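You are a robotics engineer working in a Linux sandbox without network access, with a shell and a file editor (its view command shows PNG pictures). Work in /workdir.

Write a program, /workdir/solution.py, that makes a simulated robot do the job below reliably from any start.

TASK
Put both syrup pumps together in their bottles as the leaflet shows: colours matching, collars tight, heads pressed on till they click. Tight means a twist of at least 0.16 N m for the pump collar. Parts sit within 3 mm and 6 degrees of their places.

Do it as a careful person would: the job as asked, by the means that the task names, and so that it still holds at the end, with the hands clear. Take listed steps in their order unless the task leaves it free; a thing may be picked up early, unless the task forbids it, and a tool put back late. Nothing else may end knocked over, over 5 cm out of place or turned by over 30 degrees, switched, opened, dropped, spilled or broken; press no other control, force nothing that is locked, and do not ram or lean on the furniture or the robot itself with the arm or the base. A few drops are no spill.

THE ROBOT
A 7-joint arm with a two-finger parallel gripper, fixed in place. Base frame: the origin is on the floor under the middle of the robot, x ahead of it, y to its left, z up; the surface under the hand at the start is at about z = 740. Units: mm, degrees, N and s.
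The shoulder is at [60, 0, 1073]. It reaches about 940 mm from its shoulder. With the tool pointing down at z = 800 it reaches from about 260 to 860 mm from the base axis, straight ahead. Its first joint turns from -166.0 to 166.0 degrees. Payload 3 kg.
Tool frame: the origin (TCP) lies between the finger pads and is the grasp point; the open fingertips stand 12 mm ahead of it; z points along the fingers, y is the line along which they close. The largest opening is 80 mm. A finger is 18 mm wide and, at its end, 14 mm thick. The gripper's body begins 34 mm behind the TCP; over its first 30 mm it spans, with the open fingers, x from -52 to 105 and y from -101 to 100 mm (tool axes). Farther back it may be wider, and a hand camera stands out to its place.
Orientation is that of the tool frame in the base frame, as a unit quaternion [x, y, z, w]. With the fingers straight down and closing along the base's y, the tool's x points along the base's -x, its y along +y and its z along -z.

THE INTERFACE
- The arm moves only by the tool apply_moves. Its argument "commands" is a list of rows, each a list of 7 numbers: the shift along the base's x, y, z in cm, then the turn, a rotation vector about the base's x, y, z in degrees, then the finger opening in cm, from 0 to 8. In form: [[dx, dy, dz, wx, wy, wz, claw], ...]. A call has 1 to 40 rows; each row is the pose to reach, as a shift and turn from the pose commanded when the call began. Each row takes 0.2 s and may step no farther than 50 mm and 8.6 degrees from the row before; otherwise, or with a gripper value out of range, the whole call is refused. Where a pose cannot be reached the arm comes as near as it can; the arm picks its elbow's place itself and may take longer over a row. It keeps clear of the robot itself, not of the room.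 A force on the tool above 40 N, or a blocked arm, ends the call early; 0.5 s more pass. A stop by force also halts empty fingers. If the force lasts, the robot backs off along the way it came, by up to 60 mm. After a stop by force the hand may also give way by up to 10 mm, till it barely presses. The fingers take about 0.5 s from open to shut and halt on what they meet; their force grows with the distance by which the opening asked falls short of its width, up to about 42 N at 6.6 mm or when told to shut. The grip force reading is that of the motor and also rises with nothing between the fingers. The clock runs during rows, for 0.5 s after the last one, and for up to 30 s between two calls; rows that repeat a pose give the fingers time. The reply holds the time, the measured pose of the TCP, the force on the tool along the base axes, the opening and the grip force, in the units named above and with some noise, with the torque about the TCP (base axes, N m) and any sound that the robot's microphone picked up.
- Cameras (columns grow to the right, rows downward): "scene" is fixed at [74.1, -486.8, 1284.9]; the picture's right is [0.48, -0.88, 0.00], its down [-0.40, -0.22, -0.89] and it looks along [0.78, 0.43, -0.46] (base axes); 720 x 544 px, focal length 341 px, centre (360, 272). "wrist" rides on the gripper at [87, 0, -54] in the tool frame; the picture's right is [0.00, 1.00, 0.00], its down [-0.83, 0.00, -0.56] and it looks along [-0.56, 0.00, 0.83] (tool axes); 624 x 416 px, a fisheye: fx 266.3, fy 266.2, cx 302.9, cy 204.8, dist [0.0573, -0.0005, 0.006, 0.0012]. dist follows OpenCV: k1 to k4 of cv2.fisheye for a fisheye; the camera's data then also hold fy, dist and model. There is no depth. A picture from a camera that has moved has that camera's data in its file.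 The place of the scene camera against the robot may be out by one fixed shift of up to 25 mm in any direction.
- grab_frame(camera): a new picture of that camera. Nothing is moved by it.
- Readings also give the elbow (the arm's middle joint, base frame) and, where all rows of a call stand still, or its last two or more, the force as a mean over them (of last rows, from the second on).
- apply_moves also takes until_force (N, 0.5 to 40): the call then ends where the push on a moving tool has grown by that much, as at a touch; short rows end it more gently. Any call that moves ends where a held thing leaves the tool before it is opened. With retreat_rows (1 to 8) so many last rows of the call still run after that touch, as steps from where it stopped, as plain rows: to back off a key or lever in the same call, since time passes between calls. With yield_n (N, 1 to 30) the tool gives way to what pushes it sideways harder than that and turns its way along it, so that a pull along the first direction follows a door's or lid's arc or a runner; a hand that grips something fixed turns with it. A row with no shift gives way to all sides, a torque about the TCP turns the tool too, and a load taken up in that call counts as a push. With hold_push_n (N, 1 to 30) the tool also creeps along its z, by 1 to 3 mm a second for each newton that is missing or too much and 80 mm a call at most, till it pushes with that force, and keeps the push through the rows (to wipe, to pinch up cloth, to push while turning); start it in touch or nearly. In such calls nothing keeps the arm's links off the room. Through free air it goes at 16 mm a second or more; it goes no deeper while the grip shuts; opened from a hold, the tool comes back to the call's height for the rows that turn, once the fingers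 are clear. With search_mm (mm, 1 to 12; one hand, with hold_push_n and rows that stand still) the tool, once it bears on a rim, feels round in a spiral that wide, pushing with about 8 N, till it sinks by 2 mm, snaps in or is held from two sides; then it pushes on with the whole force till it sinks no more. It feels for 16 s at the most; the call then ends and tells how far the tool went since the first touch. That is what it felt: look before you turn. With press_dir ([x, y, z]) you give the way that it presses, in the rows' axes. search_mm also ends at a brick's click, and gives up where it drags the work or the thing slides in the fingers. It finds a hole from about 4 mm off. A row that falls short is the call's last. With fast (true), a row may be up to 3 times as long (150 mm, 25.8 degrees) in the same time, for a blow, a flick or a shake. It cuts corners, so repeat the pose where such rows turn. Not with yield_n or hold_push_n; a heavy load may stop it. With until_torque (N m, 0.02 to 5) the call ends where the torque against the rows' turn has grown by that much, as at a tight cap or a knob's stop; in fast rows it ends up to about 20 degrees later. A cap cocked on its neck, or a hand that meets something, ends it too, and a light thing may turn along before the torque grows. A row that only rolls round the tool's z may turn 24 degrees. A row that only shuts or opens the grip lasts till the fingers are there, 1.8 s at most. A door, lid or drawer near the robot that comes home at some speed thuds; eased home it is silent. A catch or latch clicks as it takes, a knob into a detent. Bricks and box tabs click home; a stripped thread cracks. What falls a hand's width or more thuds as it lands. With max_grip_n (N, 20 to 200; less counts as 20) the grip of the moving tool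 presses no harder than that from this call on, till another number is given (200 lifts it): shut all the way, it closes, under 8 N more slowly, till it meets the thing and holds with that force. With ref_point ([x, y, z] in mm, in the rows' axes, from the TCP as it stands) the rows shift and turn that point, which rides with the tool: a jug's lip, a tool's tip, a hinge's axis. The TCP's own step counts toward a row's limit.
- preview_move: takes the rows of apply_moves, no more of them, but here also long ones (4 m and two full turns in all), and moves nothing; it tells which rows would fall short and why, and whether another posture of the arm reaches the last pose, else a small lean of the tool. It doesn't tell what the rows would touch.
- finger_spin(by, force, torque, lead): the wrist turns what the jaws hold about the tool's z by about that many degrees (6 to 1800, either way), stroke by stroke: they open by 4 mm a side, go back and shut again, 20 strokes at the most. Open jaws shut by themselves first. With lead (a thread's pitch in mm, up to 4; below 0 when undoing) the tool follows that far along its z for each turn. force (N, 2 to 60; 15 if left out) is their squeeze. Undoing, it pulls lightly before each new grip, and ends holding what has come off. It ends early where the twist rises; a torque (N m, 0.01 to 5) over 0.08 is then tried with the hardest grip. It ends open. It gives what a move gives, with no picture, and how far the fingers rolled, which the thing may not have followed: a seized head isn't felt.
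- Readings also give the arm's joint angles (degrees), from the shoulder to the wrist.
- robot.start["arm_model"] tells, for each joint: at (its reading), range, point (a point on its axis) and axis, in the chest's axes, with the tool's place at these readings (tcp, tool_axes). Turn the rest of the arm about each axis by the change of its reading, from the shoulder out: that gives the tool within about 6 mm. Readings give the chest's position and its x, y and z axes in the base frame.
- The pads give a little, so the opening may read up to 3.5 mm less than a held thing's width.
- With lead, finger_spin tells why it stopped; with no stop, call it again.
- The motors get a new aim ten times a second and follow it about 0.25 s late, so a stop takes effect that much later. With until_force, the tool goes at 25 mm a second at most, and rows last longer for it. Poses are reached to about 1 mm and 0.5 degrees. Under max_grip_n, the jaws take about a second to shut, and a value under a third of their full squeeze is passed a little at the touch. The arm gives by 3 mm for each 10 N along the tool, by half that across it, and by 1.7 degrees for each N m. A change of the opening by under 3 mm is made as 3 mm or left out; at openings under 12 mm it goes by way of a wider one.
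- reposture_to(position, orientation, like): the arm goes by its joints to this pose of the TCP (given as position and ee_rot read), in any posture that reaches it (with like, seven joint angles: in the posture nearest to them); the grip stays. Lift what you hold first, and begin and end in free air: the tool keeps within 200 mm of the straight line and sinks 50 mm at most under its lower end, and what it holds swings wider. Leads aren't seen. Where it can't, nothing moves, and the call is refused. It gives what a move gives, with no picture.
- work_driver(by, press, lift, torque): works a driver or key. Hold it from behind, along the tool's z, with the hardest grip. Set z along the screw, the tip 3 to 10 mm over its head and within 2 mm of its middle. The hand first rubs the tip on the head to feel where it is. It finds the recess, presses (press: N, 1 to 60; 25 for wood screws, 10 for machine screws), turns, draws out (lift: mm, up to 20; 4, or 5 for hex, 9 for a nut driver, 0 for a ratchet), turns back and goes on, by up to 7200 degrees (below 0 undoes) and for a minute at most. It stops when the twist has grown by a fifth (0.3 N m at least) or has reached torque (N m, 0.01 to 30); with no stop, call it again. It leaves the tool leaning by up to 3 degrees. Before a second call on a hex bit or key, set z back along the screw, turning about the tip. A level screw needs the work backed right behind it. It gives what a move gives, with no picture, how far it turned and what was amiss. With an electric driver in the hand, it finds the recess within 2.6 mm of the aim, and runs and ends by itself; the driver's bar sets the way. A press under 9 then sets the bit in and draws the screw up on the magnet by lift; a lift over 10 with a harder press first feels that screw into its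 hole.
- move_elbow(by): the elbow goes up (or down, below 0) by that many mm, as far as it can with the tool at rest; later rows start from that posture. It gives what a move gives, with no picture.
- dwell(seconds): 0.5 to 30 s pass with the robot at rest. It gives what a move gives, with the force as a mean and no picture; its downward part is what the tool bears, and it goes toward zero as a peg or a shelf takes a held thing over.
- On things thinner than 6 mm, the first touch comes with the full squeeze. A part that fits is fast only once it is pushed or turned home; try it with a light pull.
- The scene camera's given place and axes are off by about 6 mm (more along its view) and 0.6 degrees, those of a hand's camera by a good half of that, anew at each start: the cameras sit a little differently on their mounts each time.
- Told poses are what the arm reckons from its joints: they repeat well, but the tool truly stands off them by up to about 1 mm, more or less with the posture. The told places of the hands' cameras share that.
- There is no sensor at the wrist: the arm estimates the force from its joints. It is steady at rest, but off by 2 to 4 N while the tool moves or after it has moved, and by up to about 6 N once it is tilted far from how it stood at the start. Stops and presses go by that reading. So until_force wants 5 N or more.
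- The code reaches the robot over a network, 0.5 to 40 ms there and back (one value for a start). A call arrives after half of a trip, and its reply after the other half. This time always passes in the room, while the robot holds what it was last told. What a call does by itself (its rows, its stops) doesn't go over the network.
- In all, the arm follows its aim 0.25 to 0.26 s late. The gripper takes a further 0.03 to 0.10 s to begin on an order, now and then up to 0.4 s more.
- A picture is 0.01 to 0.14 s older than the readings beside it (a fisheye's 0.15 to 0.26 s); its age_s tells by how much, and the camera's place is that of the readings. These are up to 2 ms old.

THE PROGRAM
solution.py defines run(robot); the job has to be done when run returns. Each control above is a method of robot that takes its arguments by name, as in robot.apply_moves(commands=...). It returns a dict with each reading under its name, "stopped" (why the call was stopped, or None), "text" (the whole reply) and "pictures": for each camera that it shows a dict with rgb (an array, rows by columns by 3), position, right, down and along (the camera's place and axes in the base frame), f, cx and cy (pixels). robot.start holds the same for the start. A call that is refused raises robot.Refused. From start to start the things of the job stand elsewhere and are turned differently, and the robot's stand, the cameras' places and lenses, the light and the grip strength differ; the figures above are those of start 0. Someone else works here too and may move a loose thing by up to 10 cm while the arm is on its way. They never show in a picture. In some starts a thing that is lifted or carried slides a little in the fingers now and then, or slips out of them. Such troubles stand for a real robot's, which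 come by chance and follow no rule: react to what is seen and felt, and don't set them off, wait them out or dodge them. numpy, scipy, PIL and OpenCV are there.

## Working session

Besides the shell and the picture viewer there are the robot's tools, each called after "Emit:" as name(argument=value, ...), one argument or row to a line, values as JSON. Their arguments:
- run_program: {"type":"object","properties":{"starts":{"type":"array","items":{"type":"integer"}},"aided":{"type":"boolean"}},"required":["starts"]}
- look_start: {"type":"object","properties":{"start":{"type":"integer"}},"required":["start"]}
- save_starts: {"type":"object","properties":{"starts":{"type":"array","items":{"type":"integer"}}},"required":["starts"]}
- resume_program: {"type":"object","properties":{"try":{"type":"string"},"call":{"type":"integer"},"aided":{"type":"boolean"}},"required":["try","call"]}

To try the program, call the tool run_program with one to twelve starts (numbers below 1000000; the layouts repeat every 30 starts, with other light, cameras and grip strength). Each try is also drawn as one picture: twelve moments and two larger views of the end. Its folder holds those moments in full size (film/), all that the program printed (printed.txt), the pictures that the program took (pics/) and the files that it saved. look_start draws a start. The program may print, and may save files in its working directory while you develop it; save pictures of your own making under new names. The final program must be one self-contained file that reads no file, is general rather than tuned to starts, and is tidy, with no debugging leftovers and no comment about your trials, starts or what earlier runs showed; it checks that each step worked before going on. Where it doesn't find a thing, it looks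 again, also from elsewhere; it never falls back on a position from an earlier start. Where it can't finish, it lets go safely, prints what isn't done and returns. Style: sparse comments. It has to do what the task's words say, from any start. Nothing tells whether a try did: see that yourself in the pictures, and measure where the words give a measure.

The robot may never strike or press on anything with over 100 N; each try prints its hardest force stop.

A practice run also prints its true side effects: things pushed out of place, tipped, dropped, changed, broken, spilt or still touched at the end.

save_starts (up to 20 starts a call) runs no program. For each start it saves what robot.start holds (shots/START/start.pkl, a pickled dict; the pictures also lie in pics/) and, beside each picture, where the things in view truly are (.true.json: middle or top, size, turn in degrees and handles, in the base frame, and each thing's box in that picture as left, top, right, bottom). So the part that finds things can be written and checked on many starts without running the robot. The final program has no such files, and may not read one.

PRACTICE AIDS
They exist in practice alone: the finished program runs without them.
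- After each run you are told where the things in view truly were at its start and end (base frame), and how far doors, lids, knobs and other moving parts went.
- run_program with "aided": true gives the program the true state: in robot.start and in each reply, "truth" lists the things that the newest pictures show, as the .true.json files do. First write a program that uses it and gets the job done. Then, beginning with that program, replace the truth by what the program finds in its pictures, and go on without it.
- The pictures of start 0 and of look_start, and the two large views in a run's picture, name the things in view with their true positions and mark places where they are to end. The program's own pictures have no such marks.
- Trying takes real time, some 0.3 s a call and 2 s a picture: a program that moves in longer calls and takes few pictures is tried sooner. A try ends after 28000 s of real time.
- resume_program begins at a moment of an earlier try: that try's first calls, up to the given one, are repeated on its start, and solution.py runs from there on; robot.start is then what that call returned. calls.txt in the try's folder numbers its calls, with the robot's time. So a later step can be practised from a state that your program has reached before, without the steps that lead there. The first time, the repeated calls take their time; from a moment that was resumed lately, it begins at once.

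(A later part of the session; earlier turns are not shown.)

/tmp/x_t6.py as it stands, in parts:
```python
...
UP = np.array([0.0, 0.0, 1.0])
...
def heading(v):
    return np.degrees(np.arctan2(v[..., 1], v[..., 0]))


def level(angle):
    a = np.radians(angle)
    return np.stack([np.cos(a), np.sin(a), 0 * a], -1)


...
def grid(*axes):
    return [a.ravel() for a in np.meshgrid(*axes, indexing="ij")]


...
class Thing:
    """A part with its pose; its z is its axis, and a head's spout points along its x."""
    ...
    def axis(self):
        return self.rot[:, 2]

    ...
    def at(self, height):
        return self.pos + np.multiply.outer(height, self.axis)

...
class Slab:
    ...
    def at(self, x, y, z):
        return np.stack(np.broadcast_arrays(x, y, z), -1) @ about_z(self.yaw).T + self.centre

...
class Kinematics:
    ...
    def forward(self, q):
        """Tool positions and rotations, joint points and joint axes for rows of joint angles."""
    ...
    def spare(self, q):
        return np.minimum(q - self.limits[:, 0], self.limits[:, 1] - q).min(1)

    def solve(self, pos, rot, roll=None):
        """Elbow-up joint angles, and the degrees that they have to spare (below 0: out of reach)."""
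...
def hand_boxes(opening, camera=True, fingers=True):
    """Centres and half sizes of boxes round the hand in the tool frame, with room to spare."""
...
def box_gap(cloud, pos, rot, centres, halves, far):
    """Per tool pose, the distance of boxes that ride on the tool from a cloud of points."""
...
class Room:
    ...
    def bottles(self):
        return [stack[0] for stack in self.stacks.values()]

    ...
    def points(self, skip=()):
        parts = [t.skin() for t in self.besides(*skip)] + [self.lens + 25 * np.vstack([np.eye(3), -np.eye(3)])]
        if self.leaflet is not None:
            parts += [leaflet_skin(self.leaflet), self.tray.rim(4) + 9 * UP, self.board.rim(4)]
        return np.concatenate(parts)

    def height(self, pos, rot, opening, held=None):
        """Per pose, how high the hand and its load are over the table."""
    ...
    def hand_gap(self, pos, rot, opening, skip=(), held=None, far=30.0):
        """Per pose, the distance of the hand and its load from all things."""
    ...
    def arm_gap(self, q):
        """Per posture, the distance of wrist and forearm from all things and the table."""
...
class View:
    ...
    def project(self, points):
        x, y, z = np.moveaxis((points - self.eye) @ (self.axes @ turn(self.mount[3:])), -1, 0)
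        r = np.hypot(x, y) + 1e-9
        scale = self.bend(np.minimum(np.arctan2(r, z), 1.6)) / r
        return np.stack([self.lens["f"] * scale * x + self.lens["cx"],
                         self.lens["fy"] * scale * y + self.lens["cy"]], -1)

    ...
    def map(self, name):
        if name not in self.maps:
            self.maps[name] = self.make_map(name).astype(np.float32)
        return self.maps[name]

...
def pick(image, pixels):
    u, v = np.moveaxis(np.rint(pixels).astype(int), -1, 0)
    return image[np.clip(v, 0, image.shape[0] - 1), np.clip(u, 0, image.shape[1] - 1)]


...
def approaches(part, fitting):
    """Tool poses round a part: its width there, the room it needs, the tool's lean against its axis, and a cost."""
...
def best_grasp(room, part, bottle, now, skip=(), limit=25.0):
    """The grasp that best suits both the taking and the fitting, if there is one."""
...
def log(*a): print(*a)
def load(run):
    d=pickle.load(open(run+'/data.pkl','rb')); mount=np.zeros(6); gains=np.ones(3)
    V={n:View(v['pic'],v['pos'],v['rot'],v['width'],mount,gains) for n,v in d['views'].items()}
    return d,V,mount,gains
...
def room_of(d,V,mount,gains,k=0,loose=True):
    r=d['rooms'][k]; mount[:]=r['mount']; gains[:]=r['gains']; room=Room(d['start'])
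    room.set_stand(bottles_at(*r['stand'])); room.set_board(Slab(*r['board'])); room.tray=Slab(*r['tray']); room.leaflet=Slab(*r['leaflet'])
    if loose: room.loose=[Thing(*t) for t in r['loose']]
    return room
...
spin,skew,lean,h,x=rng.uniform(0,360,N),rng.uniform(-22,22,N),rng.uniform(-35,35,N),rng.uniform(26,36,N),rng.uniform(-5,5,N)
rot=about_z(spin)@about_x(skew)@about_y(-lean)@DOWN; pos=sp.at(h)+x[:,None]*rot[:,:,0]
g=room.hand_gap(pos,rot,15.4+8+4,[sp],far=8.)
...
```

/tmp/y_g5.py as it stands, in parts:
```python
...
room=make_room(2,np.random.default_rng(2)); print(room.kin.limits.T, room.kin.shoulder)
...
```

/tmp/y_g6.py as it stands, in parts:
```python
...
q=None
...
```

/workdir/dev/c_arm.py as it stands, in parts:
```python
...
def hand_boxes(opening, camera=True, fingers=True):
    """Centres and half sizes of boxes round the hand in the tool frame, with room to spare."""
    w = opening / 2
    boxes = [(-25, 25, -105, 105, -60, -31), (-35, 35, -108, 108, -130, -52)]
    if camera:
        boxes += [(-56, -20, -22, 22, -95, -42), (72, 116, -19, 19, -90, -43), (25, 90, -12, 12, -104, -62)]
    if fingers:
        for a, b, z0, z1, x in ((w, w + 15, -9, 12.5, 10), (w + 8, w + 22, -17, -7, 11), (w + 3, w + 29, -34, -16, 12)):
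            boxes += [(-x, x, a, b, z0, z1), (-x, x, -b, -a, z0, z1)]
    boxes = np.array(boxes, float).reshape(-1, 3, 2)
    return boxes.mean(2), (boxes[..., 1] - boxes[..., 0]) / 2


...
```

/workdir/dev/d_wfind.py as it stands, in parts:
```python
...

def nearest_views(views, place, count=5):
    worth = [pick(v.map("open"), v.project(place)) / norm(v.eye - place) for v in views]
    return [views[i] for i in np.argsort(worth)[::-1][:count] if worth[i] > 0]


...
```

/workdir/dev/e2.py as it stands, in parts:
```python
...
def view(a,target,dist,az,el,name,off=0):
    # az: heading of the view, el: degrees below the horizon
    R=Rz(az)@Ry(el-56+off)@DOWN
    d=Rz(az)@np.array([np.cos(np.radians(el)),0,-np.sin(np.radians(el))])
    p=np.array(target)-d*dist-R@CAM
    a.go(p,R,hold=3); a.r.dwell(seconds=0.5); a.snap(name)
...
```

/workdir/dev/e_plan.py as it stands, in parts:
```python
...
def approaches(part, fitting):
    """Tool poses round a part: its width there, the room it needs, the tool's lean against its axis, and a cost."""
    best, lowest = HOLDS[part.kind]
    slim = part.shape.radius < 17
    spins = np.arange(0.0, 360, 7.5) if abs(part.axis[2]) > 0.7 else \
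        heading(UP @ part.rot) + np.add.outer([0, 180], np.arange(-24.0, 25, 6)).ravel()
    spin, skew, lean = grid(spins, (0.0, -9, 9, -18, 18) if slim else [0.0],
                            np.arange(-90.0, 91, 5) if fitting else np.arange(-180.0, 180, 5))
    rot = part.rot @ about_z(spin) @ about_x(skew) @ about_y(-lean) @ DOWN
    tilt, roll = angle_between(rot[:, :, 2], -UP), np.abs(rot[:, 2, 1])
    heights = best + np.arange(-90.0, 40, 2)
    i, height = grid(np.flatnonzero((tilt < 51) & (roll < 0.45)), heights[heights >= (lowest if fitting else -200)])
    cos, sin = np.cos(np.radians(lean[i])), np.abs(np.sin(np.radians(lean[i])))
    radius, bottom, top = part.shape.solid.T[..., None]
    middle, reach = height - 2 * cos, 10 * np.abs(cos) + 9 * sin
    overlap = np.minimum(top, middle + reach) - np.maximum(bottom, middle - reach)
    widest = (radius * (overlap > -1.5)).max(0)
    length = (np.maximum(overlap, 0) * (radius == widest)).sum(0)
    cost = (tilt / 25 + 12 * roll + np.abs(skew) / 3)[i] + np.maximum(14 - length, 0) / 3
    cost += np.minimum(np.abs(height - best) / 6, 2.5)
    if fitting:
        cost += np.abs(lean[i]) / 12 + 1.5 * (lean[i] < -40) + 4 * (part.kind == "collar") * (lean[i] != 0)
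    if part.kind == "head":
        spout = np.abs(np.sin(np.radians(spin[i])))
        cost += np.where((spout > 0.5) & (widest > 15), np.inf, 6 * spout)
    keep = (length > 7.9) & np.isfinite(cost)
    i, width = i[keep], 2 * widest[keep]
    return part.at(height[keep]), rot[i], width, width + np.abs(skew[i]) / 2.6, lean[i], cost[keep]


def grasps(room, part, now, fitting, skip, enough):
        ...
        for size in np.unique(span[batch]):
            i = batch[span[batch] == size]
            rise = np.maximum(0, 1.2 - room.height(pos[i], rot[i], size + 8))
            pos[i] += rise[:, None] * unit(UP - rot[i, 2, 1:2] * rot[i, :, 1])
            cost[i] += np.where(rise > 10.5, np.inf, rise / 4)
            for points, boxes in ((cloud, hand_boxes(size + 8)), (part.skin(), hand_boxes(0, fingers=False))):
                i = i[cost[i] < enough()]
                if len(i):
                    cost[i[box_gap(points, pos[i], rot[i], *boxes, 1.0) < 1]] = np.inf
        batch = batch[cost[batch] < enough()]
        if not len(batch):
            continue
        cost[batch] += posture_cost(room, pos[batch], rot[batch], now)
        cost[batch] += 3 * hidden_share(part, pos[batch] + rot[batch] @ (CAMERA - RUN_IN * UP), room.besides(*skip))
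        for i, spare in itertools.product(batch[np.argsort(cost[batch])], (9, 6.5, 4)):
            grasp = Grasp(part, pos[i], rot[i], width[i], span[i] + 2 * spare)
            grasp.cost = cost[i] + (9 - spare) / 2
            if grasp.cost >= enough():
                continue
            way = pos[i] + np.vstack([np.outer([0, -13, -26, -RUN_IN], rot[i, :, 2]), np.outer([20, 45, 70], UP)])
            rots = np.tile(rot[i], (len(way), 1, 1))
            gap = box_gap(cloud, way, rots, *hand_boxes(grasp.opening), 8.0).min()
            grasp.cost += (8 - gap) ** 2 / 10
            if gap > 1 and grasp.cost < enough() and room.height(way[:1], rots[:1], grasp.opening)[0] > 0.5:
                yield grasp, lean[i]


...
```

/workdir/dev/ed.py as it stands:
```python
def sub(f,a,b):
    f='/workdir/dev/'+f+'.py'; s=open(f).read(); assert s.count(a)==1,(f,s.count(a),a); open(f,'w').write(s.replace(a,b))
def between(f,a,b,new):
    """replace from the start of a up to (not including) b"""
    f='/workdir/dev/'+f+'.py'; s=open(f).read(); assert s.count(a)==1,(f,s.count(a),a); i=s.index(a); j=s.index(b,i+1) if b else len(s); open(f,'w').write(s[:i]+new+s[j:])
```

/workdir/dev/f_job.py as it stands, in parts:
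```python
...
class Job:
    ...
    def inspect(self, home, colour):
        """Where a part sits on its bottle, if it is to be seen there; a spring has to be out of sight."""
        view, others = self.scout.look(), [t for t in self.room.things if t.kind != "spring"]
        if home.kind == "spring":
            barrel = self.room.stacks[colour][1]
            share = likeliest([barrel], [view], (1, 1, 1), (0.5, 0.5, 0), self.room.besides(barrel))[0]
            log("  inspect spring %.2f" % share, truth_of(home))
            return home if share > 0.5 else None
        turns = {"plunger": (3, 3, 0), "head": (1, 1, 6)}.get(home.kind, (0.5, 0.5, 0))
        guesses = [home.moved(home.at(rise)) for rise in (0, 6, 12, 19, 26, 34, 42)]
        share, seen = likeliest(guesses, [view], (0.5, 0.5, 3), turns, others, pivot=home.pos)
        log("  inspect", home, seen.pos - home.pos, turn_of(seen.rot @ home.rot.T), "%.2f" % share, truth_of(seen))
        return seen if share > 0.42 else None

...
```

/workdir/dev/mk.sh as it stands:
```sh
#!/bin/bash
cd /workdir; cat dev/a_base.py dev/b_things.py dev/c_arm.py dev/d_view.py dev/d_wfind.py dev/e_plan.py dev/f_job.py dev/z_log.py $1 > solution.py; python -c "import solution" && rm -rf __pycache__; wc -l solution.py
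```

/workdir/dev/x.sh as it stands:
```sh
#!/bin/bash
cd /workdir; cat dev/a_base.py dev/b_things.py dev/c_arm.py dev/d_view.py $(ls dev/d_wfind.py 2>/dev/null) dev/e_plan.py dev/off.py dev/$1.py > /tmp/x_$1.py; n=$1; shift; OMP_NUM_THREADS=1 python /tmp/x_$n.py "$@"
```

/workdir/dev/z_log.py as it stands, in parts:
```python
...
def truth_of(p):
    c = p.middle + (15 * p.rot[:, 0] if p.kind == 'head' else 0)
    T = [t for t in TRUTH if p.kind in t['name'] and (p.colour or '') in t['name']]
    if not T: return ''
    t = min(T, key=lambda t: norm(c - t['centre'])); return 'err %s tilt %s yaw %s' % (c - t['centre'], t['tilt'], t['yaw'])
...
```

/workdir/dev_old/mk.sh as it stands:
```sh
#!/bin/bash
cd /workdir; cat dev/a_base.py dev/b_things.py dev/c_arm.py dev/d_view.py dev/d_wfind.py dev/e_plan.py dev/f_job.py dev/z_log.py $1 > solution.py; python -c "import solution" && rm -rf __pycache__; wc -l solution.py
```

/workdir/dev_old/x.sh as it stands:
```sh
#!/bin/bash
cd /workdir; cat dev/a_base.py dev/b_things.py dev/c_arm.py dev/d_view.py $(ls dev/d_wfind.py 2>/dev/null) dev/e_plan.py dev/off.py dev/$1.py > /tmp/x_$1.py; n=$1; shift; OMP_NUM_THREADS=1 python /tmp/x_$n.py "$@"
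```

Emit:
run_program(
  starts=[7],
  aided=true,
)

```text
start 7: the program ran to its end; ended at 83 s after 44 calls; force stops 0; side effects: none; picture: runs/014_start7/film.png
truly, at the start (base frame, mm): syrup stand middle [562.0, 42.0, 803.0], turned -72.0 degrees; pump barrel middle [662.0, -245.0, 760.0], turned -63.0 degrees; pump spring middle [463.0, -239.0, 764.0], turned -31.0 degrees; red plunger middle [769.0, -171.0, 765.0], turned 38.0 degrees; pump barrel middle [536.0, -388.0, 761.0], turned -38.0 degrees; pump spring middle [620.0, -348.0, 764.0], turned 79.0 degrees; green plunger middle [763.0, -101.0, 765.0], turned -168.0 degrees; pump collar middle [670.0, 280.0, 760.0], turned 90.0 degrees; red pump head middle [555.0, 380.0, 756.0], turned 90.0 degrees; pump collar middle [670.0, 380.0, 760.0], turned 90.0 degrees; green pump head middle [555.0, 280.0, 756.0], turned 90.0 degrees; drying board middle [610.0, -250.0, 782.0], turned 90.0 degrees; syrup pump leaflet middle [334.0, 71.0, 873.0], turned 90.0 degrees
truly, at the end (base frame, mm): syrup stand middle [562.0, 42.0, 803.0], turned -72.0 degrees; pump barrel middle [661.0, -245.0, 760.0], turned -61.0 degrees; pump spring middle [438.0, -237.0, 747.0], turned -99.0 degrees; red plunger middle [769.0, -171.0, 765.0], turned 38.0 degrees; pump barrel middle [534.0, -388.0, 761.0], turned -38.0 degrees; pump spring middle [618.0, -348.0, 764.0], turned 79.0 degrees; green plunger middle [763.0, -101.0, 765.0], turned -168.0 degrees; pump collar middle [670.0, 280.0, 760.0], turned 90.0 degrees; red pump head middle [555.0, 380.0, 756.0], turned 90.0 degrees; pump collar middle [670.0, 380.0, 760.0], turned 90.0 degrees; green pump head middle [555.0, 280.0,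 756.0], turned 90.0 degrees; drying board middle [609.0, -250.0, 782.0], turned 90.0 degrees; syrup pump leaflet middle [334.0, 71.0, 873.0], turned 90.0 degrees
[ 529.3 -200.4  749. ] [ 529.4 -300.4  749. ]
[ 14.  50. -44.] -> [ 14.3  49.9 -34.5] True [-2.   0.6  1.7]
[ 17.  50. -44.] -> [ 17.7  50.4 -36.4] True [0.1 0.9 0.8]
[ 20.  50. -44.] -> [ 19.3  50.  -57.6] False [-0.6  0.4  0.4]
[ 24.  50. -44.] -> [ 23.6  49.7 -58.6] False [-0.4  1.6  0. ]
[ 22  50 -45] -> [ 18.3  49.9 -53.2] True [-0.1  0.6 -0.3]
[ 22  50 -62] -> [ 17.9  50.  -71.1] False [ 1.8  1.  -0.2]
[ 22  50 -80] -> [ 30.3  49.8 -62.1] True [-1.3 -0.2 -0.4]
[-16.5  50.  -44. ] -> [-16.1  50.4 -34.8] True [0.3 0.6 1.7]
[-22  50 -45] -> [-21.   49.9 -47.4] True [ 0.2 -0.3  2.6]
[-22  50 -62] -> [-28.2  50.2 -47.4] True [0.4 1.  1.5]
[-22  50 -80] -> [-31.5  50.7 -47.1] True [1.4 0.2 5.8]
 real 85
```

```bash
cd /workdir/dev && python - <<'E'
from ed import *
sub('c_arm','boxes = [(-25, 25, -105, 105, -60, -31), (-35, 35, -108, 108, -130, -52)]','boxes = [(-20.5, 20.5, -104, 104, -80, -32), (-33, 33, -106, 106, -130, -72)]')
sub('c_arm','(-56, -20, -22, 22, -95, -42)','(-55, -20, -22, 22, -95, -42)')
between('f_job','''        if home.kind == "spring":
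            barrel =''','        turns = {"plunger"','''        if home.kind == "spring":
            log("  inspect spring %.3f" % clutter(view, self.room.stacks[colour][1]), truth_of(home))
            return home if clutter(view, self.room.stacks[colour][1]) < 0.125 else None
''')
sub('d_wfind','def nearest_views(','''def clutter(view, barrel):
    """How much fine detail a picture shows in a barrel's mouth."""
    light = cv2.GaussianBlur(view.map("light"), (0, 0), 0.8) - cv2.GaussianBlur(view.map("light"), (0, 0), 2.5)
    r, a = grid(np.arange(1.0, 7), np.arange(0, 360, 10.0))
    return pick(light, view.project(barrel.at(14) + r[:, None] * level(a))).std()


def nearest_views(''')
E
cd ..; cat > dev/t6.py <<'E'
d,V,mount,gains=load('runs/012_start7'); room=room_of(d,V,mount,gains)
for i,c in ((33,'red'),(36,'green'),(16,'red'),(30,'green'),(32,'red')):
    b=Thing('barrel',room.stacks[c][0].pos); print(i,'%.3f'%clutter(V[i],b))
d,V,mount,gains=load('runs/012_start0'); room=room_of(d,V,mount,gains)
best_grasp(room,room.loose[4],room.bottles[1],None,[room.loose[5]])
sp=room.loose[-1]; room.loose=[t for t in room.loose if t.kind!='barrel' and (t.kind!='spring' or t is sp)]
t=time.time(); g=best_grasp(room,sp,room.bottles[1],None); print(time.time()-t)
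if g: print(room.arm_gap(room.kin.solve(g.pos[None],g.rot[None])[0]))
E
dev/x.sh t6
```

```text
33 0.173
36 0.048
16 0.020
30 0.011
32 0.025
3.2773654460906982
```

```bash
cd /workdir; cat > dev/t6.py <<'E'
d,V,mount,gains=load('runs/012_start0'); room=room_of(d,V,mount,gains)
sp=room.loose[-1]; room.loose=[t for t in room.loose if t.kind!='barrel' and (t.kind!='spring' or t is sp)]
pos,rot,width,span,lean,cost=approaches(sp,True); print(len(pos))
g=np.zeros(len(pos))
for s in np.unique(span): g[span==s]=room.hand_gap(pos[span==s],rot[span==s],s+8,[sp],far=8.)
I=np.flatnonzero(g>0.5); q,spare=room.kin.solve(pos[I],rot[I]); ag=room.arm_gap(q)
for k in np.argsort(-ag)[:12]:
    i=I[k]; c,h=hand_boxes(span[i]+8)
    per=[box_gap(room.points([sp]),pos[i][None],rot[i][None],c[k:k+1],h[k:k+1],20.)[0] for k in range(len(c))]
    print(pos[i],rot[i][:,2]*10,rot[i][:,0]*10,lean[i],span[i].round(),'gap %.1f'%g[i],'cost %.1f'%cost[i],'spare %d arm %d'%(spare[k],ag[k]),np.array(per),q[k].round())
print(room.kin.forward(q[np.argmax(ag)][None])[2:])
E
dev/x.sh t6; ls runs/012_start0/film | head -20
```

```text
34176
[ 521.2 -228.   782. ] [ 0.4  3.  -9.5] [-6.2 -7.4 -2.6] 15.0 19.0 gap 0.7 cost 8.9 spare 47 arm 41 [ 0.7  5.6  3.4 20.  20.   7.   1.  11.9  6.2  8.6  5.9] [ -29.   28.    0.  127.   29.   35. -105.]
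[ 521.2 -228.   782. ] [ 0.4  3.  -9.5] [6.2 7.4 2.6] -15.0 19.0 gap 0.7 cost 8.9 spare 44 arm 41 [ 0.7  5.6 20.  19.9 20.   1.   7.   6.2 11.9  5.9  8.6] [-29.  28.   0. 127.  29.  35.  75.]
[ 521.2 -228.   778. ] [ 0.4  3.  -9.5] [6.2 7.4 2.6] -15.0 19.0 gap 0.8 cost 7.2 spare 44 arm 37 [ 0.8  2.7 20.  18.9 19.6  1.   7.1  6.1 11.8  5.9  8.6] [-29.  29.   0. 127.  29.  35.  74.]
[ 521.2 -228.   774. ] [ 1.6  2.1 -9.7] [5.9 7.7 2.6] -15.0 15.0 gap 0.5 cost 2.2 spare 42 arm 14 [ 0.7  9.  20.  17.9 16.7  0.5  5.3  5.7 11.8  5.4  9.6] [-27.  28.   1. 131.  40.  23.  64.]
[ 521.2 -228.   784. ] [ 3.2  1.8 -9.3] [5.3 7.8 3.4] -20.0 19.0 gap 1.2 cost 10.3 spare 41 arm -2 [ 3.2 10.6 20.  20.  20.   1.2  4.8  6.4 13.   5.7 11. ] [-26.  26.   1. 133.  66.  19.  38.]
[ 521.2 -228.   784. ] [ 3.2  1.8 -9.3] [-5.3 -7.8 -3.4] 20.0 19.0 gap 1.2 cost 10.3 spare 41 arm -3 [ 3.2 10.6  9.3 20.  20.   4.8  1.2 13.   6.4 11.   5.7] [ -26.   26.    1.  133.   66.   19. -142.]
[ 521.2 -228.   782. ] [ 3.2  1.8 -9.3] [5.3 7.8 3.4] -20.0 19.0 gap 1.4 cost 9.3 spare 41 arm -3 [ 3.1 10.3 20.  18.6 20.   1.4  5.3  6.2 13.   5.  11.5] [-26.  26.   1. 133.  67.  19.  37.]
[ 521.2 -228.   782. ] [ 3.2  1.8 -9.3] [-5.3 -7.8 -3.4] 20.0 19.0 gap 1.4 cost 9.3 spare 41 arm -3 [ 3.1 10.3  7.5 20.  20.   5.3  1.4 13.   6.2 11.5  5. ] [ -26.   26.    1.  133.   67.   19. -143.]
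[ 521.2 -228.   780. ] [ 3.2  1.8 -9.3] [5.3 7.8 3.4] -20.0 19.0 gap 1.2 cost 8.3 spare 41 arm -3 [ 2.9 10.  20.  17.4 20.   1.2  4.8  6.4 13.   5.7 11. ] [-26.  27.   1. 133.  67.  19.  37.]
[ 521.2 -228.   780. ] [ 3.2  1.8 -9.3] [-5.3 -7.8 -3.4] 20.0 19.0 gap 1.2 cost 8.3 spare 41 arm -3 [ 2.9 10.   5.6 20.  20.   4.8  1.2 13.   6.4 11.   5.7] [ -26.   27.    1.  133.   67.   19. -143.]
[ 521.2 -228.   784. ] [ 3.7  2.5 -9. ] [5.  7.6 4.2] -25.0 19.0 gap 1.0 cost 10.8 spare 41 arm -3 [ 1.  10.6 20.  20.  20.   1.2  4.8  6.7 13.3  6.8 12.1] [-27.  26.   1. 132.  71.  24.  32.]
[ 521.2 -228.   778. ] [ 3.2  1.8 -9.3] [5.3 7.8 3.4] -20.0 19.0 gap 1.4 cost 7.8 spare 41 arm -3 [ 2.6  9.7 20.  16.6 20.   1.4  5.3  6.3 13.   5.  11.5] [-26.  27.   1. 132.  67.  18.  37.]
(array([[[  59.9,   -0.1, 1073. ],
        [  59.9,   -0.1, 1073. ],
        [ 190.3,  -72.9, 1351.5],
        [ 254. , -107.8, 1312.5],
        [ 461.4, -221.1,  998.8],
        [ 461.4, -221.1,  998.8],
        [ 517.4, -257.7,  877.4]]]), array([[[ 0. ,  0. ,  1. ],
        [ 0.5,  0.9,  0. ],
        [ 0.4, -0.2,  0.9],
        [ 0.5,  0.9,  0. ],
        [ 0.4, -0.2, -0.9],
        [ 0.8,  0.6,  0.2],
        [ 0. ,  0.3, -1. ]]]))
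00_0s.png
01_21s.png
02_52s.png
03_99s.png
04_127s.png
05_166s.png
06_203s.png
07_265s.png
08_320s.png
09_380s.png
10_474s.png
11_533s.png
```

```bash
cd /workdir/dev && python - <<'E'
from ed import *
between('e_plan','''    slim = part.shape.radius < 17''','    rot = part.rot @','''    slim, upright = part.shape.radius < 17, abs(part.axis[2]) > 0.7
    spins = np.arange(0.0, 360, 7.5) if upright else \\
        heading(UP @ part.rot) + np.add.outer([0, 180], np.arange(-24.0, 25, 6)).ravel()
    spin, aside, skew, lean = grid(spins, (0.0, -3, 3) if slim and upright else [0.0],
                                   (0.0, -9, 9, -18, 18) if slim else [0.0],
                                   np.arange(-90.0, 91, 5) if fitting else np.arange(-180.0, 180, 5))
''')
sub('e_plan','(tilt / 25 + 12 * roll + np.abs(skew) / 3)[i]','(tilt / 25 + 12 * roll + np.abs(skew) / 3 + np.abs(aside) / 1.5)[i]')
sub('e_plan','''    return part.at(height[keep]), rot[i], width,''','''    pos = part.at(height[keep]) + aside[i, None] * level(spin[i]) @ part.rot.T
    return pos, rot[i], width,''')
sub('e_plan','*boxes, 1.0) < 1]] = np.inf','*boxes, 1.0) < 0.5]] = np.inf')
sub('e_plan','if gap > 1 and grasp.cost','if gap > 0.5 and grasp.cost')
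E
cd ..; cat > dev/t6.py <<'E'
d,V,mount,gains=load('runs/012_start0'); room=room_of(d,V,mount,gains)
sp=room.loose[-1]; room.loose=[t for t in room.loose if t.kind!='barrel' and (t.kind!='spring' or t is sp)]
t=time.time(); g=best_grasp(room,sp,room.bottles[1],None); print(time.time()-t)
if g: print(room.arm_gap(room.kin.solve(g.pos[None],g.rot[None])[0]),room.hand_gap(g.pos[None],g.rot[None],g.opening,[sp]))
E
dev/x.sh t6; dev/mk.sh
```

```text
  grasp spring cost 10.8 lean 15.0 h 31.0 open 33.4 [ 519.7 -230.6  780. ] [ 1.3  2.2 -9.7] [-4.8 -8.4 -2.6]
6.941977500915527
[26.6] [2.1]
1745 solution.py
```

Emit:
run_program(
  starts=[0,7,1,2],
  aided=true,
)

```text
start 0: the program ran to its end; ended at 714 s after 294 calls; force stops 0; side effects: none; picture: runs/015_start0/film.png
truly, at the start (base frame, mm): syrup stand middle [650.0, 58.0, 803.0], turned -21.0 degrees; pump barrel middle [549.0, -368.0, 761.0], turned 116.0 degrees; pump spring middle [632.0, -247.0, 764.0], turned -24.0 degrees; red plunger middle [687.0, -160.0, 774.0], turned 178.0 degrees; pump barrel middle [581.0, -288.0, 761.0], turned -145.0 degrees; pump spring middle [522.0, -228.0, 764.0], turned 158.0 degrees; green plunger middle [766.0, -262.0, 774.0], turned -46.0 degrees; pump collar middle [670.0, 280.0, 760.0], turned 90.0 degrees; red pump head middle [555.0, 380.0, 756.0], turned 90.0 degrees; pump collar middle [670.0, 380.0, 760.0], turned 90.0 degrees; green pump head middle [555.0, 280.0, 756.0], turned 90.0 degrees; syrup pump leaflet middle [342.0, 27.0, 873.0], turned 89.0 degrees; pump tray middle [610.0, 330.0, 746.0], turned 90.0 degrees
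truly, at the end (base frame, mm): syrup stand middle [650.0, 58.0, 803.0], turned -21.0 degrees; red plunger middle [592.0, 80.0, 893.0], turned -173.0 degrees; pump collar middle [708.0, 35.0, 871.0], turned 55.0 degrees; red pump head middle [586.0, 66.0, 918.0], turned -21.0 degrees; pump collar middle [592.0, 80.0, 871.0], turned 121.0 degrees; green pump head middle [702.0, 21.0, 917.0], turned -22.0 degrees; syrup pump leaflet middle [342.0, 27.0, 873.0], turned 89.0 degrees; drying board middle [623.0, -261.0, 782.0], turned 89.0 degrees; pump tray middle [612.0, 337.0, 746.0], turned 91.0 degrees
truly, parts that move: snack box right back ear turns from 90 (shut) to 0 (open) degrees: 0 at the start, 0 to 0 on the way, 0 at the end; snack box back wall turns from 90 (shut) to 0 (open) degrees: 0 at the start, 0 to 0 on the way, 0 at the end; snack box left back ear turns from 90 (shut) to 0 (open) degrees: 0 at the start, 0 to 0 on the way, 0 at the end
  MOVE [ 593.3 -305.4  765.4] 7.0 [605.9 435.  760.7]
TROUBLE the fingers met something beside the barrel
TROUBLE the fingers met something beside the barrel
TROUBLE the collar is no longer where it was
TROUBLE the collar is no longer where it was
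TROUBLE the red head is no longer where it was
TROUBLE the green head is no longer where it was real 1304

start 7: the program ran to its end; ended at 524 s after 200 calls; force stops 0; side effects: none; picture: runs/015_start7/film.png
truly, at the start (base frame, mm): syrup stand middle [562.0, 42.0, 803.0], turned -72.0 degrees; pump barrel middle [662.0, -245.0, 760.0], turned -63.0 degrees; pump spring middle [463.0, -239.0, 764.0], turned -31.0 degrees; red plunger middle [769.0, -171.0, 765.0], turned 38.0 degrees; pump barrel middle [536.0, -388.0, 761.0], turned -38.0 degrees; pump spring middle [620.0, -348.0, 764.0], turned 79.0 degrees; green plunger middle [763.0, -101.0, 765.0], turned -168.0 degrees; pump collar middle [670.0, 280.0, 760.0], turned 90.0 degrees; red pump head middle [555.0, 380.0, 756.0], turned 90.0 degrees; pump collar middle [670.0, 380.0, 760.0], turned 90.0 degrees; green pump head middle [555.0, 280.0, 756.0], turned 90.0 degrees; drying board middle [610.0, -250.0, 782.0], turned 90.0 degrees; syrup pump leaflet middle [334.0, 71.0, 873.0], turned 90.0 degrees
truly, at the end (base frame, mm): syrup stand middle [559.0, 48.0, 803.0], turned -72.0 degrees; red plunger middle [540.0, 108.0, 893.0], turned 101.0 degrees; pump collar middle [540.0, 107.0, 871.0], turned 50.0 degrees; red pump head middle [555.0, 380.0, 756.0], turned 90.0 degrees; pump collar middle [578.0, -11.0, 871.0], turned 95.0 degrees; green pump head middle [555.0, 280.0, 756.0], turned 90.0 degrees; syrup pump leaflet middle [334.0, 71.0, 873.0], turned 90.0 degrees; pump tray middle [610.0, 330.0, 746.0], turned 90.0 degrees; drying board middle [610.0, -250.0, 782.0], turned 90.0 degrees
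Stopped because there is no way to take the collar. Not done: collar (green bottle), head (red bottle), head (green bottle).
TROUBLE the collar is not on its bottle
TROUBLE there is no way to take the collar real 936

start 1: the program ran to its end; ended at 856 s after 368 calls; force stops 0; side effects: none; picture: runs/015_start1/film.png
truly, at the start (base frame, mm): syrup stand middle [698.0, 214.0, 803.0], turned 170.0 degrees; pump barrel middle [717.0, -203.0, 760.0], turned -117.0 degrees; pump spring middle [502.0, -82.0, 755.0], turned 89.0 degrees; red plunger middle [775.0, -183.0, 774.0], turned 102.0 degrees; pump barrel middle [631.0, -86.0, 761.0], turned 70.0 degrees; pump spring middle [644.0, -149.0, 764.0], turned 179.0 degrees; green plunger middle [786.0, -232.0, 774.0], turned 9.0 degrees; pump collar middle [720.0, 430.0, 760.0], turned 90.0 degrees; red pump head middle [605.0, 530.0, 756.0], turned 90.0 degrees; pump collar middle [720.0, 530.0, 760.0], turned 90.0 degrees; green pump head middle [605.0, 430.0, 756.0], turned 90.0 degrees; syrup pump leaflet middle [388.0, 190.0, 873.0], turned 92.0 degrees; pump tray middle [660.0, 480.0, 746.0], turned 90.0 degrees
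truly, at the end (base frame, mm): syrup stand middle [699.0, 215.0, 803.0], turned 170.0 degrees; green plunger middle [638.0, 226.0, 893.0], turned 3.0 degrees; pump collar middle [760.0, 204.0, 870.0], turned 82.0 degrees; red pump head middle [762.0, 219.0, 918.0], turned 172.0 degrees; pump collar middle [638.0, 225.0, 871.0], turned 58.0 degrees; green pump head middle [605.0, 430.0, 756.0], turned 90.0 degrees; pump tray middle [660.0, 480.0, 746.0], turned 90.0 degrees; drying board middle [672.0, -91.0, 782.0], turned 89.0 degrees; syrup pump leaflet middle [388.0, 190.0, 873.0], turned 92.0 degrees
truly, parts that move: snack box right back ear turns from 90 (shut) to 0 (open) degrees: 0 at the start, 0 to 0 on the way, 0 at the end; snack box back wall turns from 90 (shut) to 0 (open) degrees: 0 at the start, 0 to 0 on the way, 0 at the end
Stopped because the red head does not sit right. Not done: head (red bottle), head (green bottle).
DROP stopped in row 7: the held thing left the tool; the commanded pose is now the measured one [760.1  33.  9
TROUBLE the green plunger slipped out
  MEND
  MEND
  MEND
  MEND
  MEND
  MEND
TROUBLE the red head does not sit right real 1598

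start 2: the program ran to its end; ended at 578 s after 306 calls; force stops 0; side effects: none; picture: runs/015_start2/film.png
truly, at the start (base frame, mm): syrup stand middle [734.0, 134.0, 803.0], turned -173.0 degrees; pump barrel middle [754.0, -28.0, 761.0], turned -144.0 degrees; pump spring middle [576.0, -153.0, 764.0], turned -71.0 degrees; red plunger middle [784.0, -238.0, 774.0], turned 175.0 degrees; pump barrel middle [726.0, -125.0, 764.0], turned 40.0 degrees; pump spring middle [678.0, -204.0, 764.0], turned 74.0 degrees; green plunger middle [838.0, -121.0, 774.0], turned 154.0 degrees; pump collar middle [770.0, 380.0, 760.0], turned 90.0 degrees; red pump head middle [655.0, 480.0, 756.0], turned 90.0 degrees; pump collar middle [770.0, 480.0, 760.0], turned 90.0 degrees; green pump head middle [655.0, 380.0, 756.0], turned 90.0 degrees; syrup pump leaflet middle [438.0, 154.0, 873.0], turned 91.0 degrees
truly, at the end (base frame, mm): syrup stand middle [734.0, 134.0, 803.0], turned -173.0 degrees; pump barrel middle [673.0, 127.0, 819.0], turned -158.0 degrees; red plunger middle [796.0, 143.0, 893.0], turned -14.0 degrees; pump barrel middle [796.0, 141.0, 819.0], turned -174.0 degrees; green plunger middle [838.0, -121.0, 774.0], turned 154.0 degrees; pump collar middle [770.0, 380.0, 760.0], turned 90.0 degrees; red pump head middle [655.0, 480.0, 756.0], turned 90.0 degrees; pump collar middle [770.0, 480.0, 760.0], turned 90.0 degrees; green pump head middle [655.0, 380.0, 756.0], turned 90.0 degrees
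Stopped because the red plunger is not to be found. Not done: plunger (red bottle), plunger (green bottle), collar (red bottle), collar (green bottle), head (red bottle), head (green bottle).
DROP stopped in row 8: the held thing left the tool; the commanded pose is now the measured one [ 693.8   60.3
TROUBLE the spring slipped out
DROP stopped in row 11: the held thing left the tool; the commanded pose is now the measured one [804.5 103.2 
TROUBLE the red plunger is not on its bottle
  MOVE [774.4  32.  756.8] 11.0 [ 758.4 -252.5  766.3]
  MEND
TROUBLE the red plunger is no longer where it was
TROUBLE the red plunger is not to be found real 929
```

```bash
cd /workdir && cat > dev/lg.sh <<'E'
#!/bin/bash
# lg.sh RUN from_pattern nlines
grep -v "judge\|  rows\|travel planned\|  posture\|^slab\|^board\|^stand\|^leaflet" /workdir/runs/$1/log.txt | awk '/^  view/{v=v" "$2; next} /^  grasp/{g=$0; next} {if(g){print substr(g,1,125); g=""} if(v){$0=$0" <v"v">"; v=""} print}' | sed -n "/${2:-.}/,\$p" | sed 's/  */ /g; s/\[ /[/g; s/ \]/]/g' | cut -c1-${4:-170} | head -${3:-60}
E
chmod +x dev/lg.sh; dev/lg.sh 015_start0 '## barrel red' 110
```

```text
## barrel red 114.2 call 43
 grasp barrel cost 14.8 lean 45.0 h -14.8 open 36.6 [576.6 -353. 766.2] [-5.8 -2.9 -7.6] [-6.8 -3.3 6.5]
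 before grasp [0.4 -0.7 0.1] [0.1 -0.1 0.3] 0.89 1.00 err [-0.7 0.2 0.1] tilt 85 yaw 116.0 <v 18>
 held [-11.7 0. -9.2] [-7. 0. -7.1] 22.9
 in hand [-0.6 0.2 -0.] [-0.1 -0.5 0.1] 0.85 err [-0.5 0.7 0.4] tilt 1 yaw -178.0 nominal err [-0. -0.1 -0.1] tilt 1 yaw -178.0 <v 19>
 stack [0.2 0.2 0.] 0.78 0.65
 lowered to 896.1 [1.9 0.5 0.7] 22.9
 inspect barrel [1.1 0.1 -0.2] [0.4 0. 0.] 0.77 err [-0.4 0.6 -0.2] tilt 0 yaw -177.0 <v 20>
## barrel green 146.2 call 59
 grasp barrel cost 16.5 lean 80.0 h -14.7 open 31.6 [659.3 441.3 761.6] [-0.7 -1.1 -9.9] [-9.9 -0.9 0.8]
 MOVE [593.3 -305.4 765.4] 7.0 [605.9 435. 760.7]
 before grasp [-0.5 0.9 0.] [-0.1 -0.1 -0.3] 0.82 1.00 err [-1.1 1.1 -0.5] tilt 85 yaw -145.0 <v 21>
 held [-64.2 0. 24.1] [-9.7 -0. 2.6] 5.9
found barrel [627.2 437.1 755.6] [9.9 1.1 0.8] 1.79 err [-0.8 0.1 -0.4] tilt 85 yaw 95.0 <v 22 23>
 grasp barrel cost 16.1 lean 80.0 h -14.7 open 31.6 [658.9 441. 761.7] [-0.8 -1.1 -9.9] [-9.9 -0.9 1.]
 before grasp [0.4 0.1 -0.2] [-0. 0. -0.] 0.91 1.00 err [-0.4 0.2 -0.6] tilt 85 yaw 95.0 <v 24>
TROUBLE the fingers met something beside the barrel
## barrel green 196.9 call 80
found barrel [628.1 438.3 755.4] [9.9 1.1 0.9] 1.83 err [-0.9 -0.7 -0.6] tilt 85 yaw 95.0 <v 25 26 27 28>
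 grasp barrel cost 16.3 lean 80.0 h -14.7 open 31.6 [659.7 442. 761.6] [-0.8 -1.1 -9.9] [-9.9 -0.9 0.9]
 before grasp [0.4 0.1 -0.2] [-0. 0. -0.2] 0.90 1.00 err [-0.5 -0.6 -0.8] tilt 85 yaw 95.0 <v 29>
TROUBLE the fingers met something beside the barrel
## barrel green 232.8 call 95
found barrel [628.6 439.5 755.5] [9.9 1. 0.9] 1.84 err [-0.4 -0.5 -0.5] tilt 85 yaw 96.0 <v 30 31 32 33>
 grasp barrel cost 17.2 lean 80.0 h -16.7 open 31.6 [658.3 442.9 761.6] [-0.8 -1.1 -9.9] [-9.9 -0.8 0.9]
 before grasp [0. 0.4 -0.2] [-0. 0.1 -0.2] 0.88 1.00 err [-0.4 -0. -0.7] tilt 85 yaw 96.0 <v 34>
 held [-17.2 -0. 1.] [-9.8 0. -1.7] 22.2
 in hand [0.5 0.2 -0.8] [0.1 -0.5 -0.4] 0.88 err [-0.8 -0.1 -0.4] tilt 1 yaw -148.0 nominal err [-1.1 0.3 -0.1] tilt 1 yaw -148.0 <v 35>
 stack [0. 0. 0.] 0.00 0.00
 lowered to 893.1 [2.5 -0.9 3.2] 22.2
 inspect barrel [0. -0. -0.2] [-0.1 -0.1 0.] 0.63 err [0.2 0.2 -0.1] tilt 0 yaw -148.0 <v 36>
## spring red 284.1 call 118
 grasp spring cost 11.5 lean 15.0 h 29.0 open 33.4 [521.3 -228. 778.] [1.6 2.1 -9.7] [-5.9 -7.7 -2.6]
 before grasp [-0. -0.8 0.] [0. -0. 0.] 0.77 1.00 err [-0.5 -0.8 0.] tilt 0 yaw -24.0 <v 37>
 held [0.2 -0. 27.3] [0. -0. -10.] 14.7
 in hand [0. 0. 0.1] [-0. -0. 0.] 0.48 err [0.2 0.3 -0.5] tilt 0 yaw 30.0 nominal err [0.2 0.3 -0.4] tilt 0 yaw 30.0 <v 38>
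 stack [0.5 -0.2 0.] 0.77 0.59
 lowered to 864.5 [-0.1 0. 2.8] 14.7
 inspect spring 0.049 err [-0.5 0.2 0.] tilt 0 yaw 30.0 <v 39>
## spring green 313.7 call 132
 grasp spring cost 10.9 lean 15.0 h 29.0 open 33.4 [521.3 -228. 778.] [1.6 2.1 -9.7] [-5.9 -7.7 -2.6]
 before grasp [-0.5 -0.3 -0.] [-0. -0.1 0.] 0.63 1.00 err [-1.2 -0.3 -0.] tilt 0 yaw 158.0 <v 40>
 held [7.7 -0. 27.8] [-2.6 -0. -9.6] 14.3
 in hand [-0.5 0.1 -0.2] [-0. -0.1 0.] 0.68 err [-0.9 -0.3 -0.7] tilt 0 yaw -178.0 nominal err [-1. -0.7 -1.] tilt 0 yaw -178.0 <v 41>
 stack [0. 0.1 0.] 0.80 0.61
 lowered to 865.1 [-0.3 -1.4 1.8] 14.3
 inspect spring 0.054 err [-0.9 -0.8 0.] tilt 0 yaw -178.0 <v 42>
## plunger red 341.0 call 146
 grasp red plunger cost 0.1 lean 0.0 h 42.0 open 29.0 [686.3 -159.6 791.] [0. 0. -10.] [-1.3 -9.9 0.]
 before grasp [-0.1 -1.3 -0.] [0.1 0. 0.] 0.87 1.00 err [-0.7 -0.9 -0.3] tilt 0 yaw 178.0 <v 43>
 held [-0.2 -0. 41.8] [0. -0. -10.] 9.9
 in hand [-2.1 0.1 0.4] [-0.1 -1.4 -0.] 0.86 err [-1.1 0.1 -0.8] tilt 0 yaw -173.0 nominal err [-1. -1.3 -0.4] tilt 0 yaw -173.0 <v 44>
 stack [0.3 0.1 0.] 0.76 0.60
 lowered to 867.7 [0.1 -1. 2.1] 9.9
 inspect red plunger [0.2 -0.1 -1.1] [1.1 0.5 -0.] 0.79 err [-1.1 0.6 -1.4] tilt 0 yaw -173.0 <v 45>
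## plunger green 361.3 call 160
 grasp green plunger cost 0.4 lean 0.0 h 42.0 open 29.0 [764.7 -261.7 791.] [0. 0. -10.] [-0. -10. 0.]
 before grasp [0.5 -1.3 -0.1] [0.1 0. 0.] 0.84 1.00 err [-0.7 -1. -0.3] tilt 0 yaw -46.0 <v 46>
 held [-0. 0. 42.1] [0.1 -0. -10.] 10.1
 in hand [-1.6 0.4 0.4] [-0.3 -1.2 -0.] 0.87 err [-0.8 -0.1 -0.7] tilt 0 yaw -37.0 nominal err [-0.4 -1.1 -0.3] tilt 0 yaw -37.0 <v 47>
 stack [-0.3 -0.3 0.] 0.79 0.60
 lowered to 867.5 [0.1 -1.5 1.1] 10.1
 inspect green plunger [0. -0.6 1.6] [3.6 0.5 -0.] 0.76 err [-0.7 -0.9 1.3] tilt 0 yaw -37.0 <v 48>
## collar red 383.0 call 174
 grasp collar cost 1.5 lean 0.0 h 35.0 open 61.0 [669.1 280.3 779.] [0. 0. -10.] [7.9 -6.1 0.]
 before grasp [2.6 5.6 -0.] [0. 0. 0.] 0.85 1.00 err [-0.3 -0.1 0.5] tilt 0 yaw 90.0 <v 49>
TROUBLE the collar is no longer where it was
## collar red 389.1 call 178
 grasp collar cost 1.5 lean 0.0 h 35.0 open 61.0 [668.9 380.2 779.] [0. 0. -10.] [9.2 -3.8 0.]
 before grasp [2.3 6.4 -0.1] [-0. 0.1 0.] 0.91 1.00 err [0.1 -0.5 0.4] tilt 0 yaw 91.0 <v 50>
TROUBLE the collar is no longer where it was
## collar red 392.9 call 182
found collar [670.5 386.5 760.5] [0. 0. 10.] 1.93 err [-0.5 -0.5 0.5] tilt 0 yaw 91.0 <v 51 52 53 54>
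found collar [671.4 286.7 760.5] [0. 0. 10.] 1.95 err [-0.6 0.7 0.5] tilt 0 yaw 90.0
 grasp collar cost 1.5 lean 0.0 h 35.0 open 61.0 [671.4 286.7 779.] [0. 0. -10.] [-7.1 7.1 0.]
 before grasp [-0. 0.7 -0.1] [-0. 0. 0.] 0.89 1.00 err [-0.5 0.2 0.4] tilt 0 yaw 91.0 <v 55>
 held [0.5 -0. 34.7] [-0. -0. -10.] 42.0
 in hand [-0.3 0.1 0.3] [-0.1 0.3 0.] 0.85 err [-1.5 0.5 -0.3] tilt 1 yaw 114.0 nominal err [-1.8 0.7 0.] tilt 1 yaw 114.0 <v 56>
 stack [0.6 -0.3 0.] 0.65 0.62
 lowered to 859.9 [-0.1 -0.5 2.1] 42.0
 spin None [592.1 80.3 892.1] 64.5 460.6 15.2, -21.0, 129.2, 7.2, 37.4, 40.4]
elbow: [211.0, 53.0, 1358.1]
chest position: [-0.1, -0.1, 1073.0]
chest axes: [[1.0, 0.0, 0.0], [0.0, 1.0, 0.0], [0.0, 0.0, 1.0]]
fingers rolled: 360.0
strokes: 4
 spin the twist at the wrist rose to the torque asked for [590.5 79.7 889.6] 64.2 501.0 58.1]
chest position: [-0.1, -0.1, 1073.0]
chest axes: [[1.0, 0.0, 0.0], [0.0, 1.0, 0.0], [0.0, 0.0, 1.0]]
fingers rolled: 318.0
strokes: 5
stopped: the twist at the wrist rose to the torque asked for
 inspect collar [-0. 0.2 -0.5] [-0.1 0.2 -0.] 0.88 err [-0.5 0.4 -1.] tilt 0 yaw 121.0 <v 57>
## collar green 503.5 call 206
 grasp collar cost 1.6 lean 0.0 h 35.0 open 61.0 [671.4 286.7 779.] [0. 0. -10.] [-3.8 -9.2 0.]
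 before grasp [-0. -0.6 -0.] [0.1 -0.1 0.] 0.90 1.00 err [-0.6 0.1 0.5] tilt 0 yaw 90.0 <v 58>
 held [-0. 0. 34.9] [0. 0. -10.] 41.8
 in hand [0.2 0.1 0.2] [0. 0.8 0.] 0.88 err [-1.2 -0. -0.6] tilt 0 yaw 54.0 nominal err [-1.2 -0.1 -0.3] tilt 0 yaw 54.0 <v 59>
 stack [-0.3 -0.3 0.] 0.75 0.61
 lowered to 859.9 [0.3 -0.5 1.5] 41.8
 spin None [707.2 35.6 892.3] 63.8 555.0 29.2, -5.5, 105.5, 4.3, 44.6, -30.5]
elbow: [285.0, 24.1, 1309.0]
chest position: [-0.1, -0.1, 1073.0]
chest axes: [[1.0, 0.0, 0.0], [0.0, 1.0, 0.0], [0.0, 0.0, 1.0]]
fingers rolled: 360.0
strokes: 4
 spin the twist at the wrist rose to the torque asked for [706.8 35.4 889.3] 63.8 593.3 08.1]
chest position: [-0.1, -0.1, 1073.0]
chest axes: [[1.0, 0.0, 0.0], [0.0, 1.0, 0.0], [0.0, 0.0, 1.0]]
fingers rolled: 341.0
```

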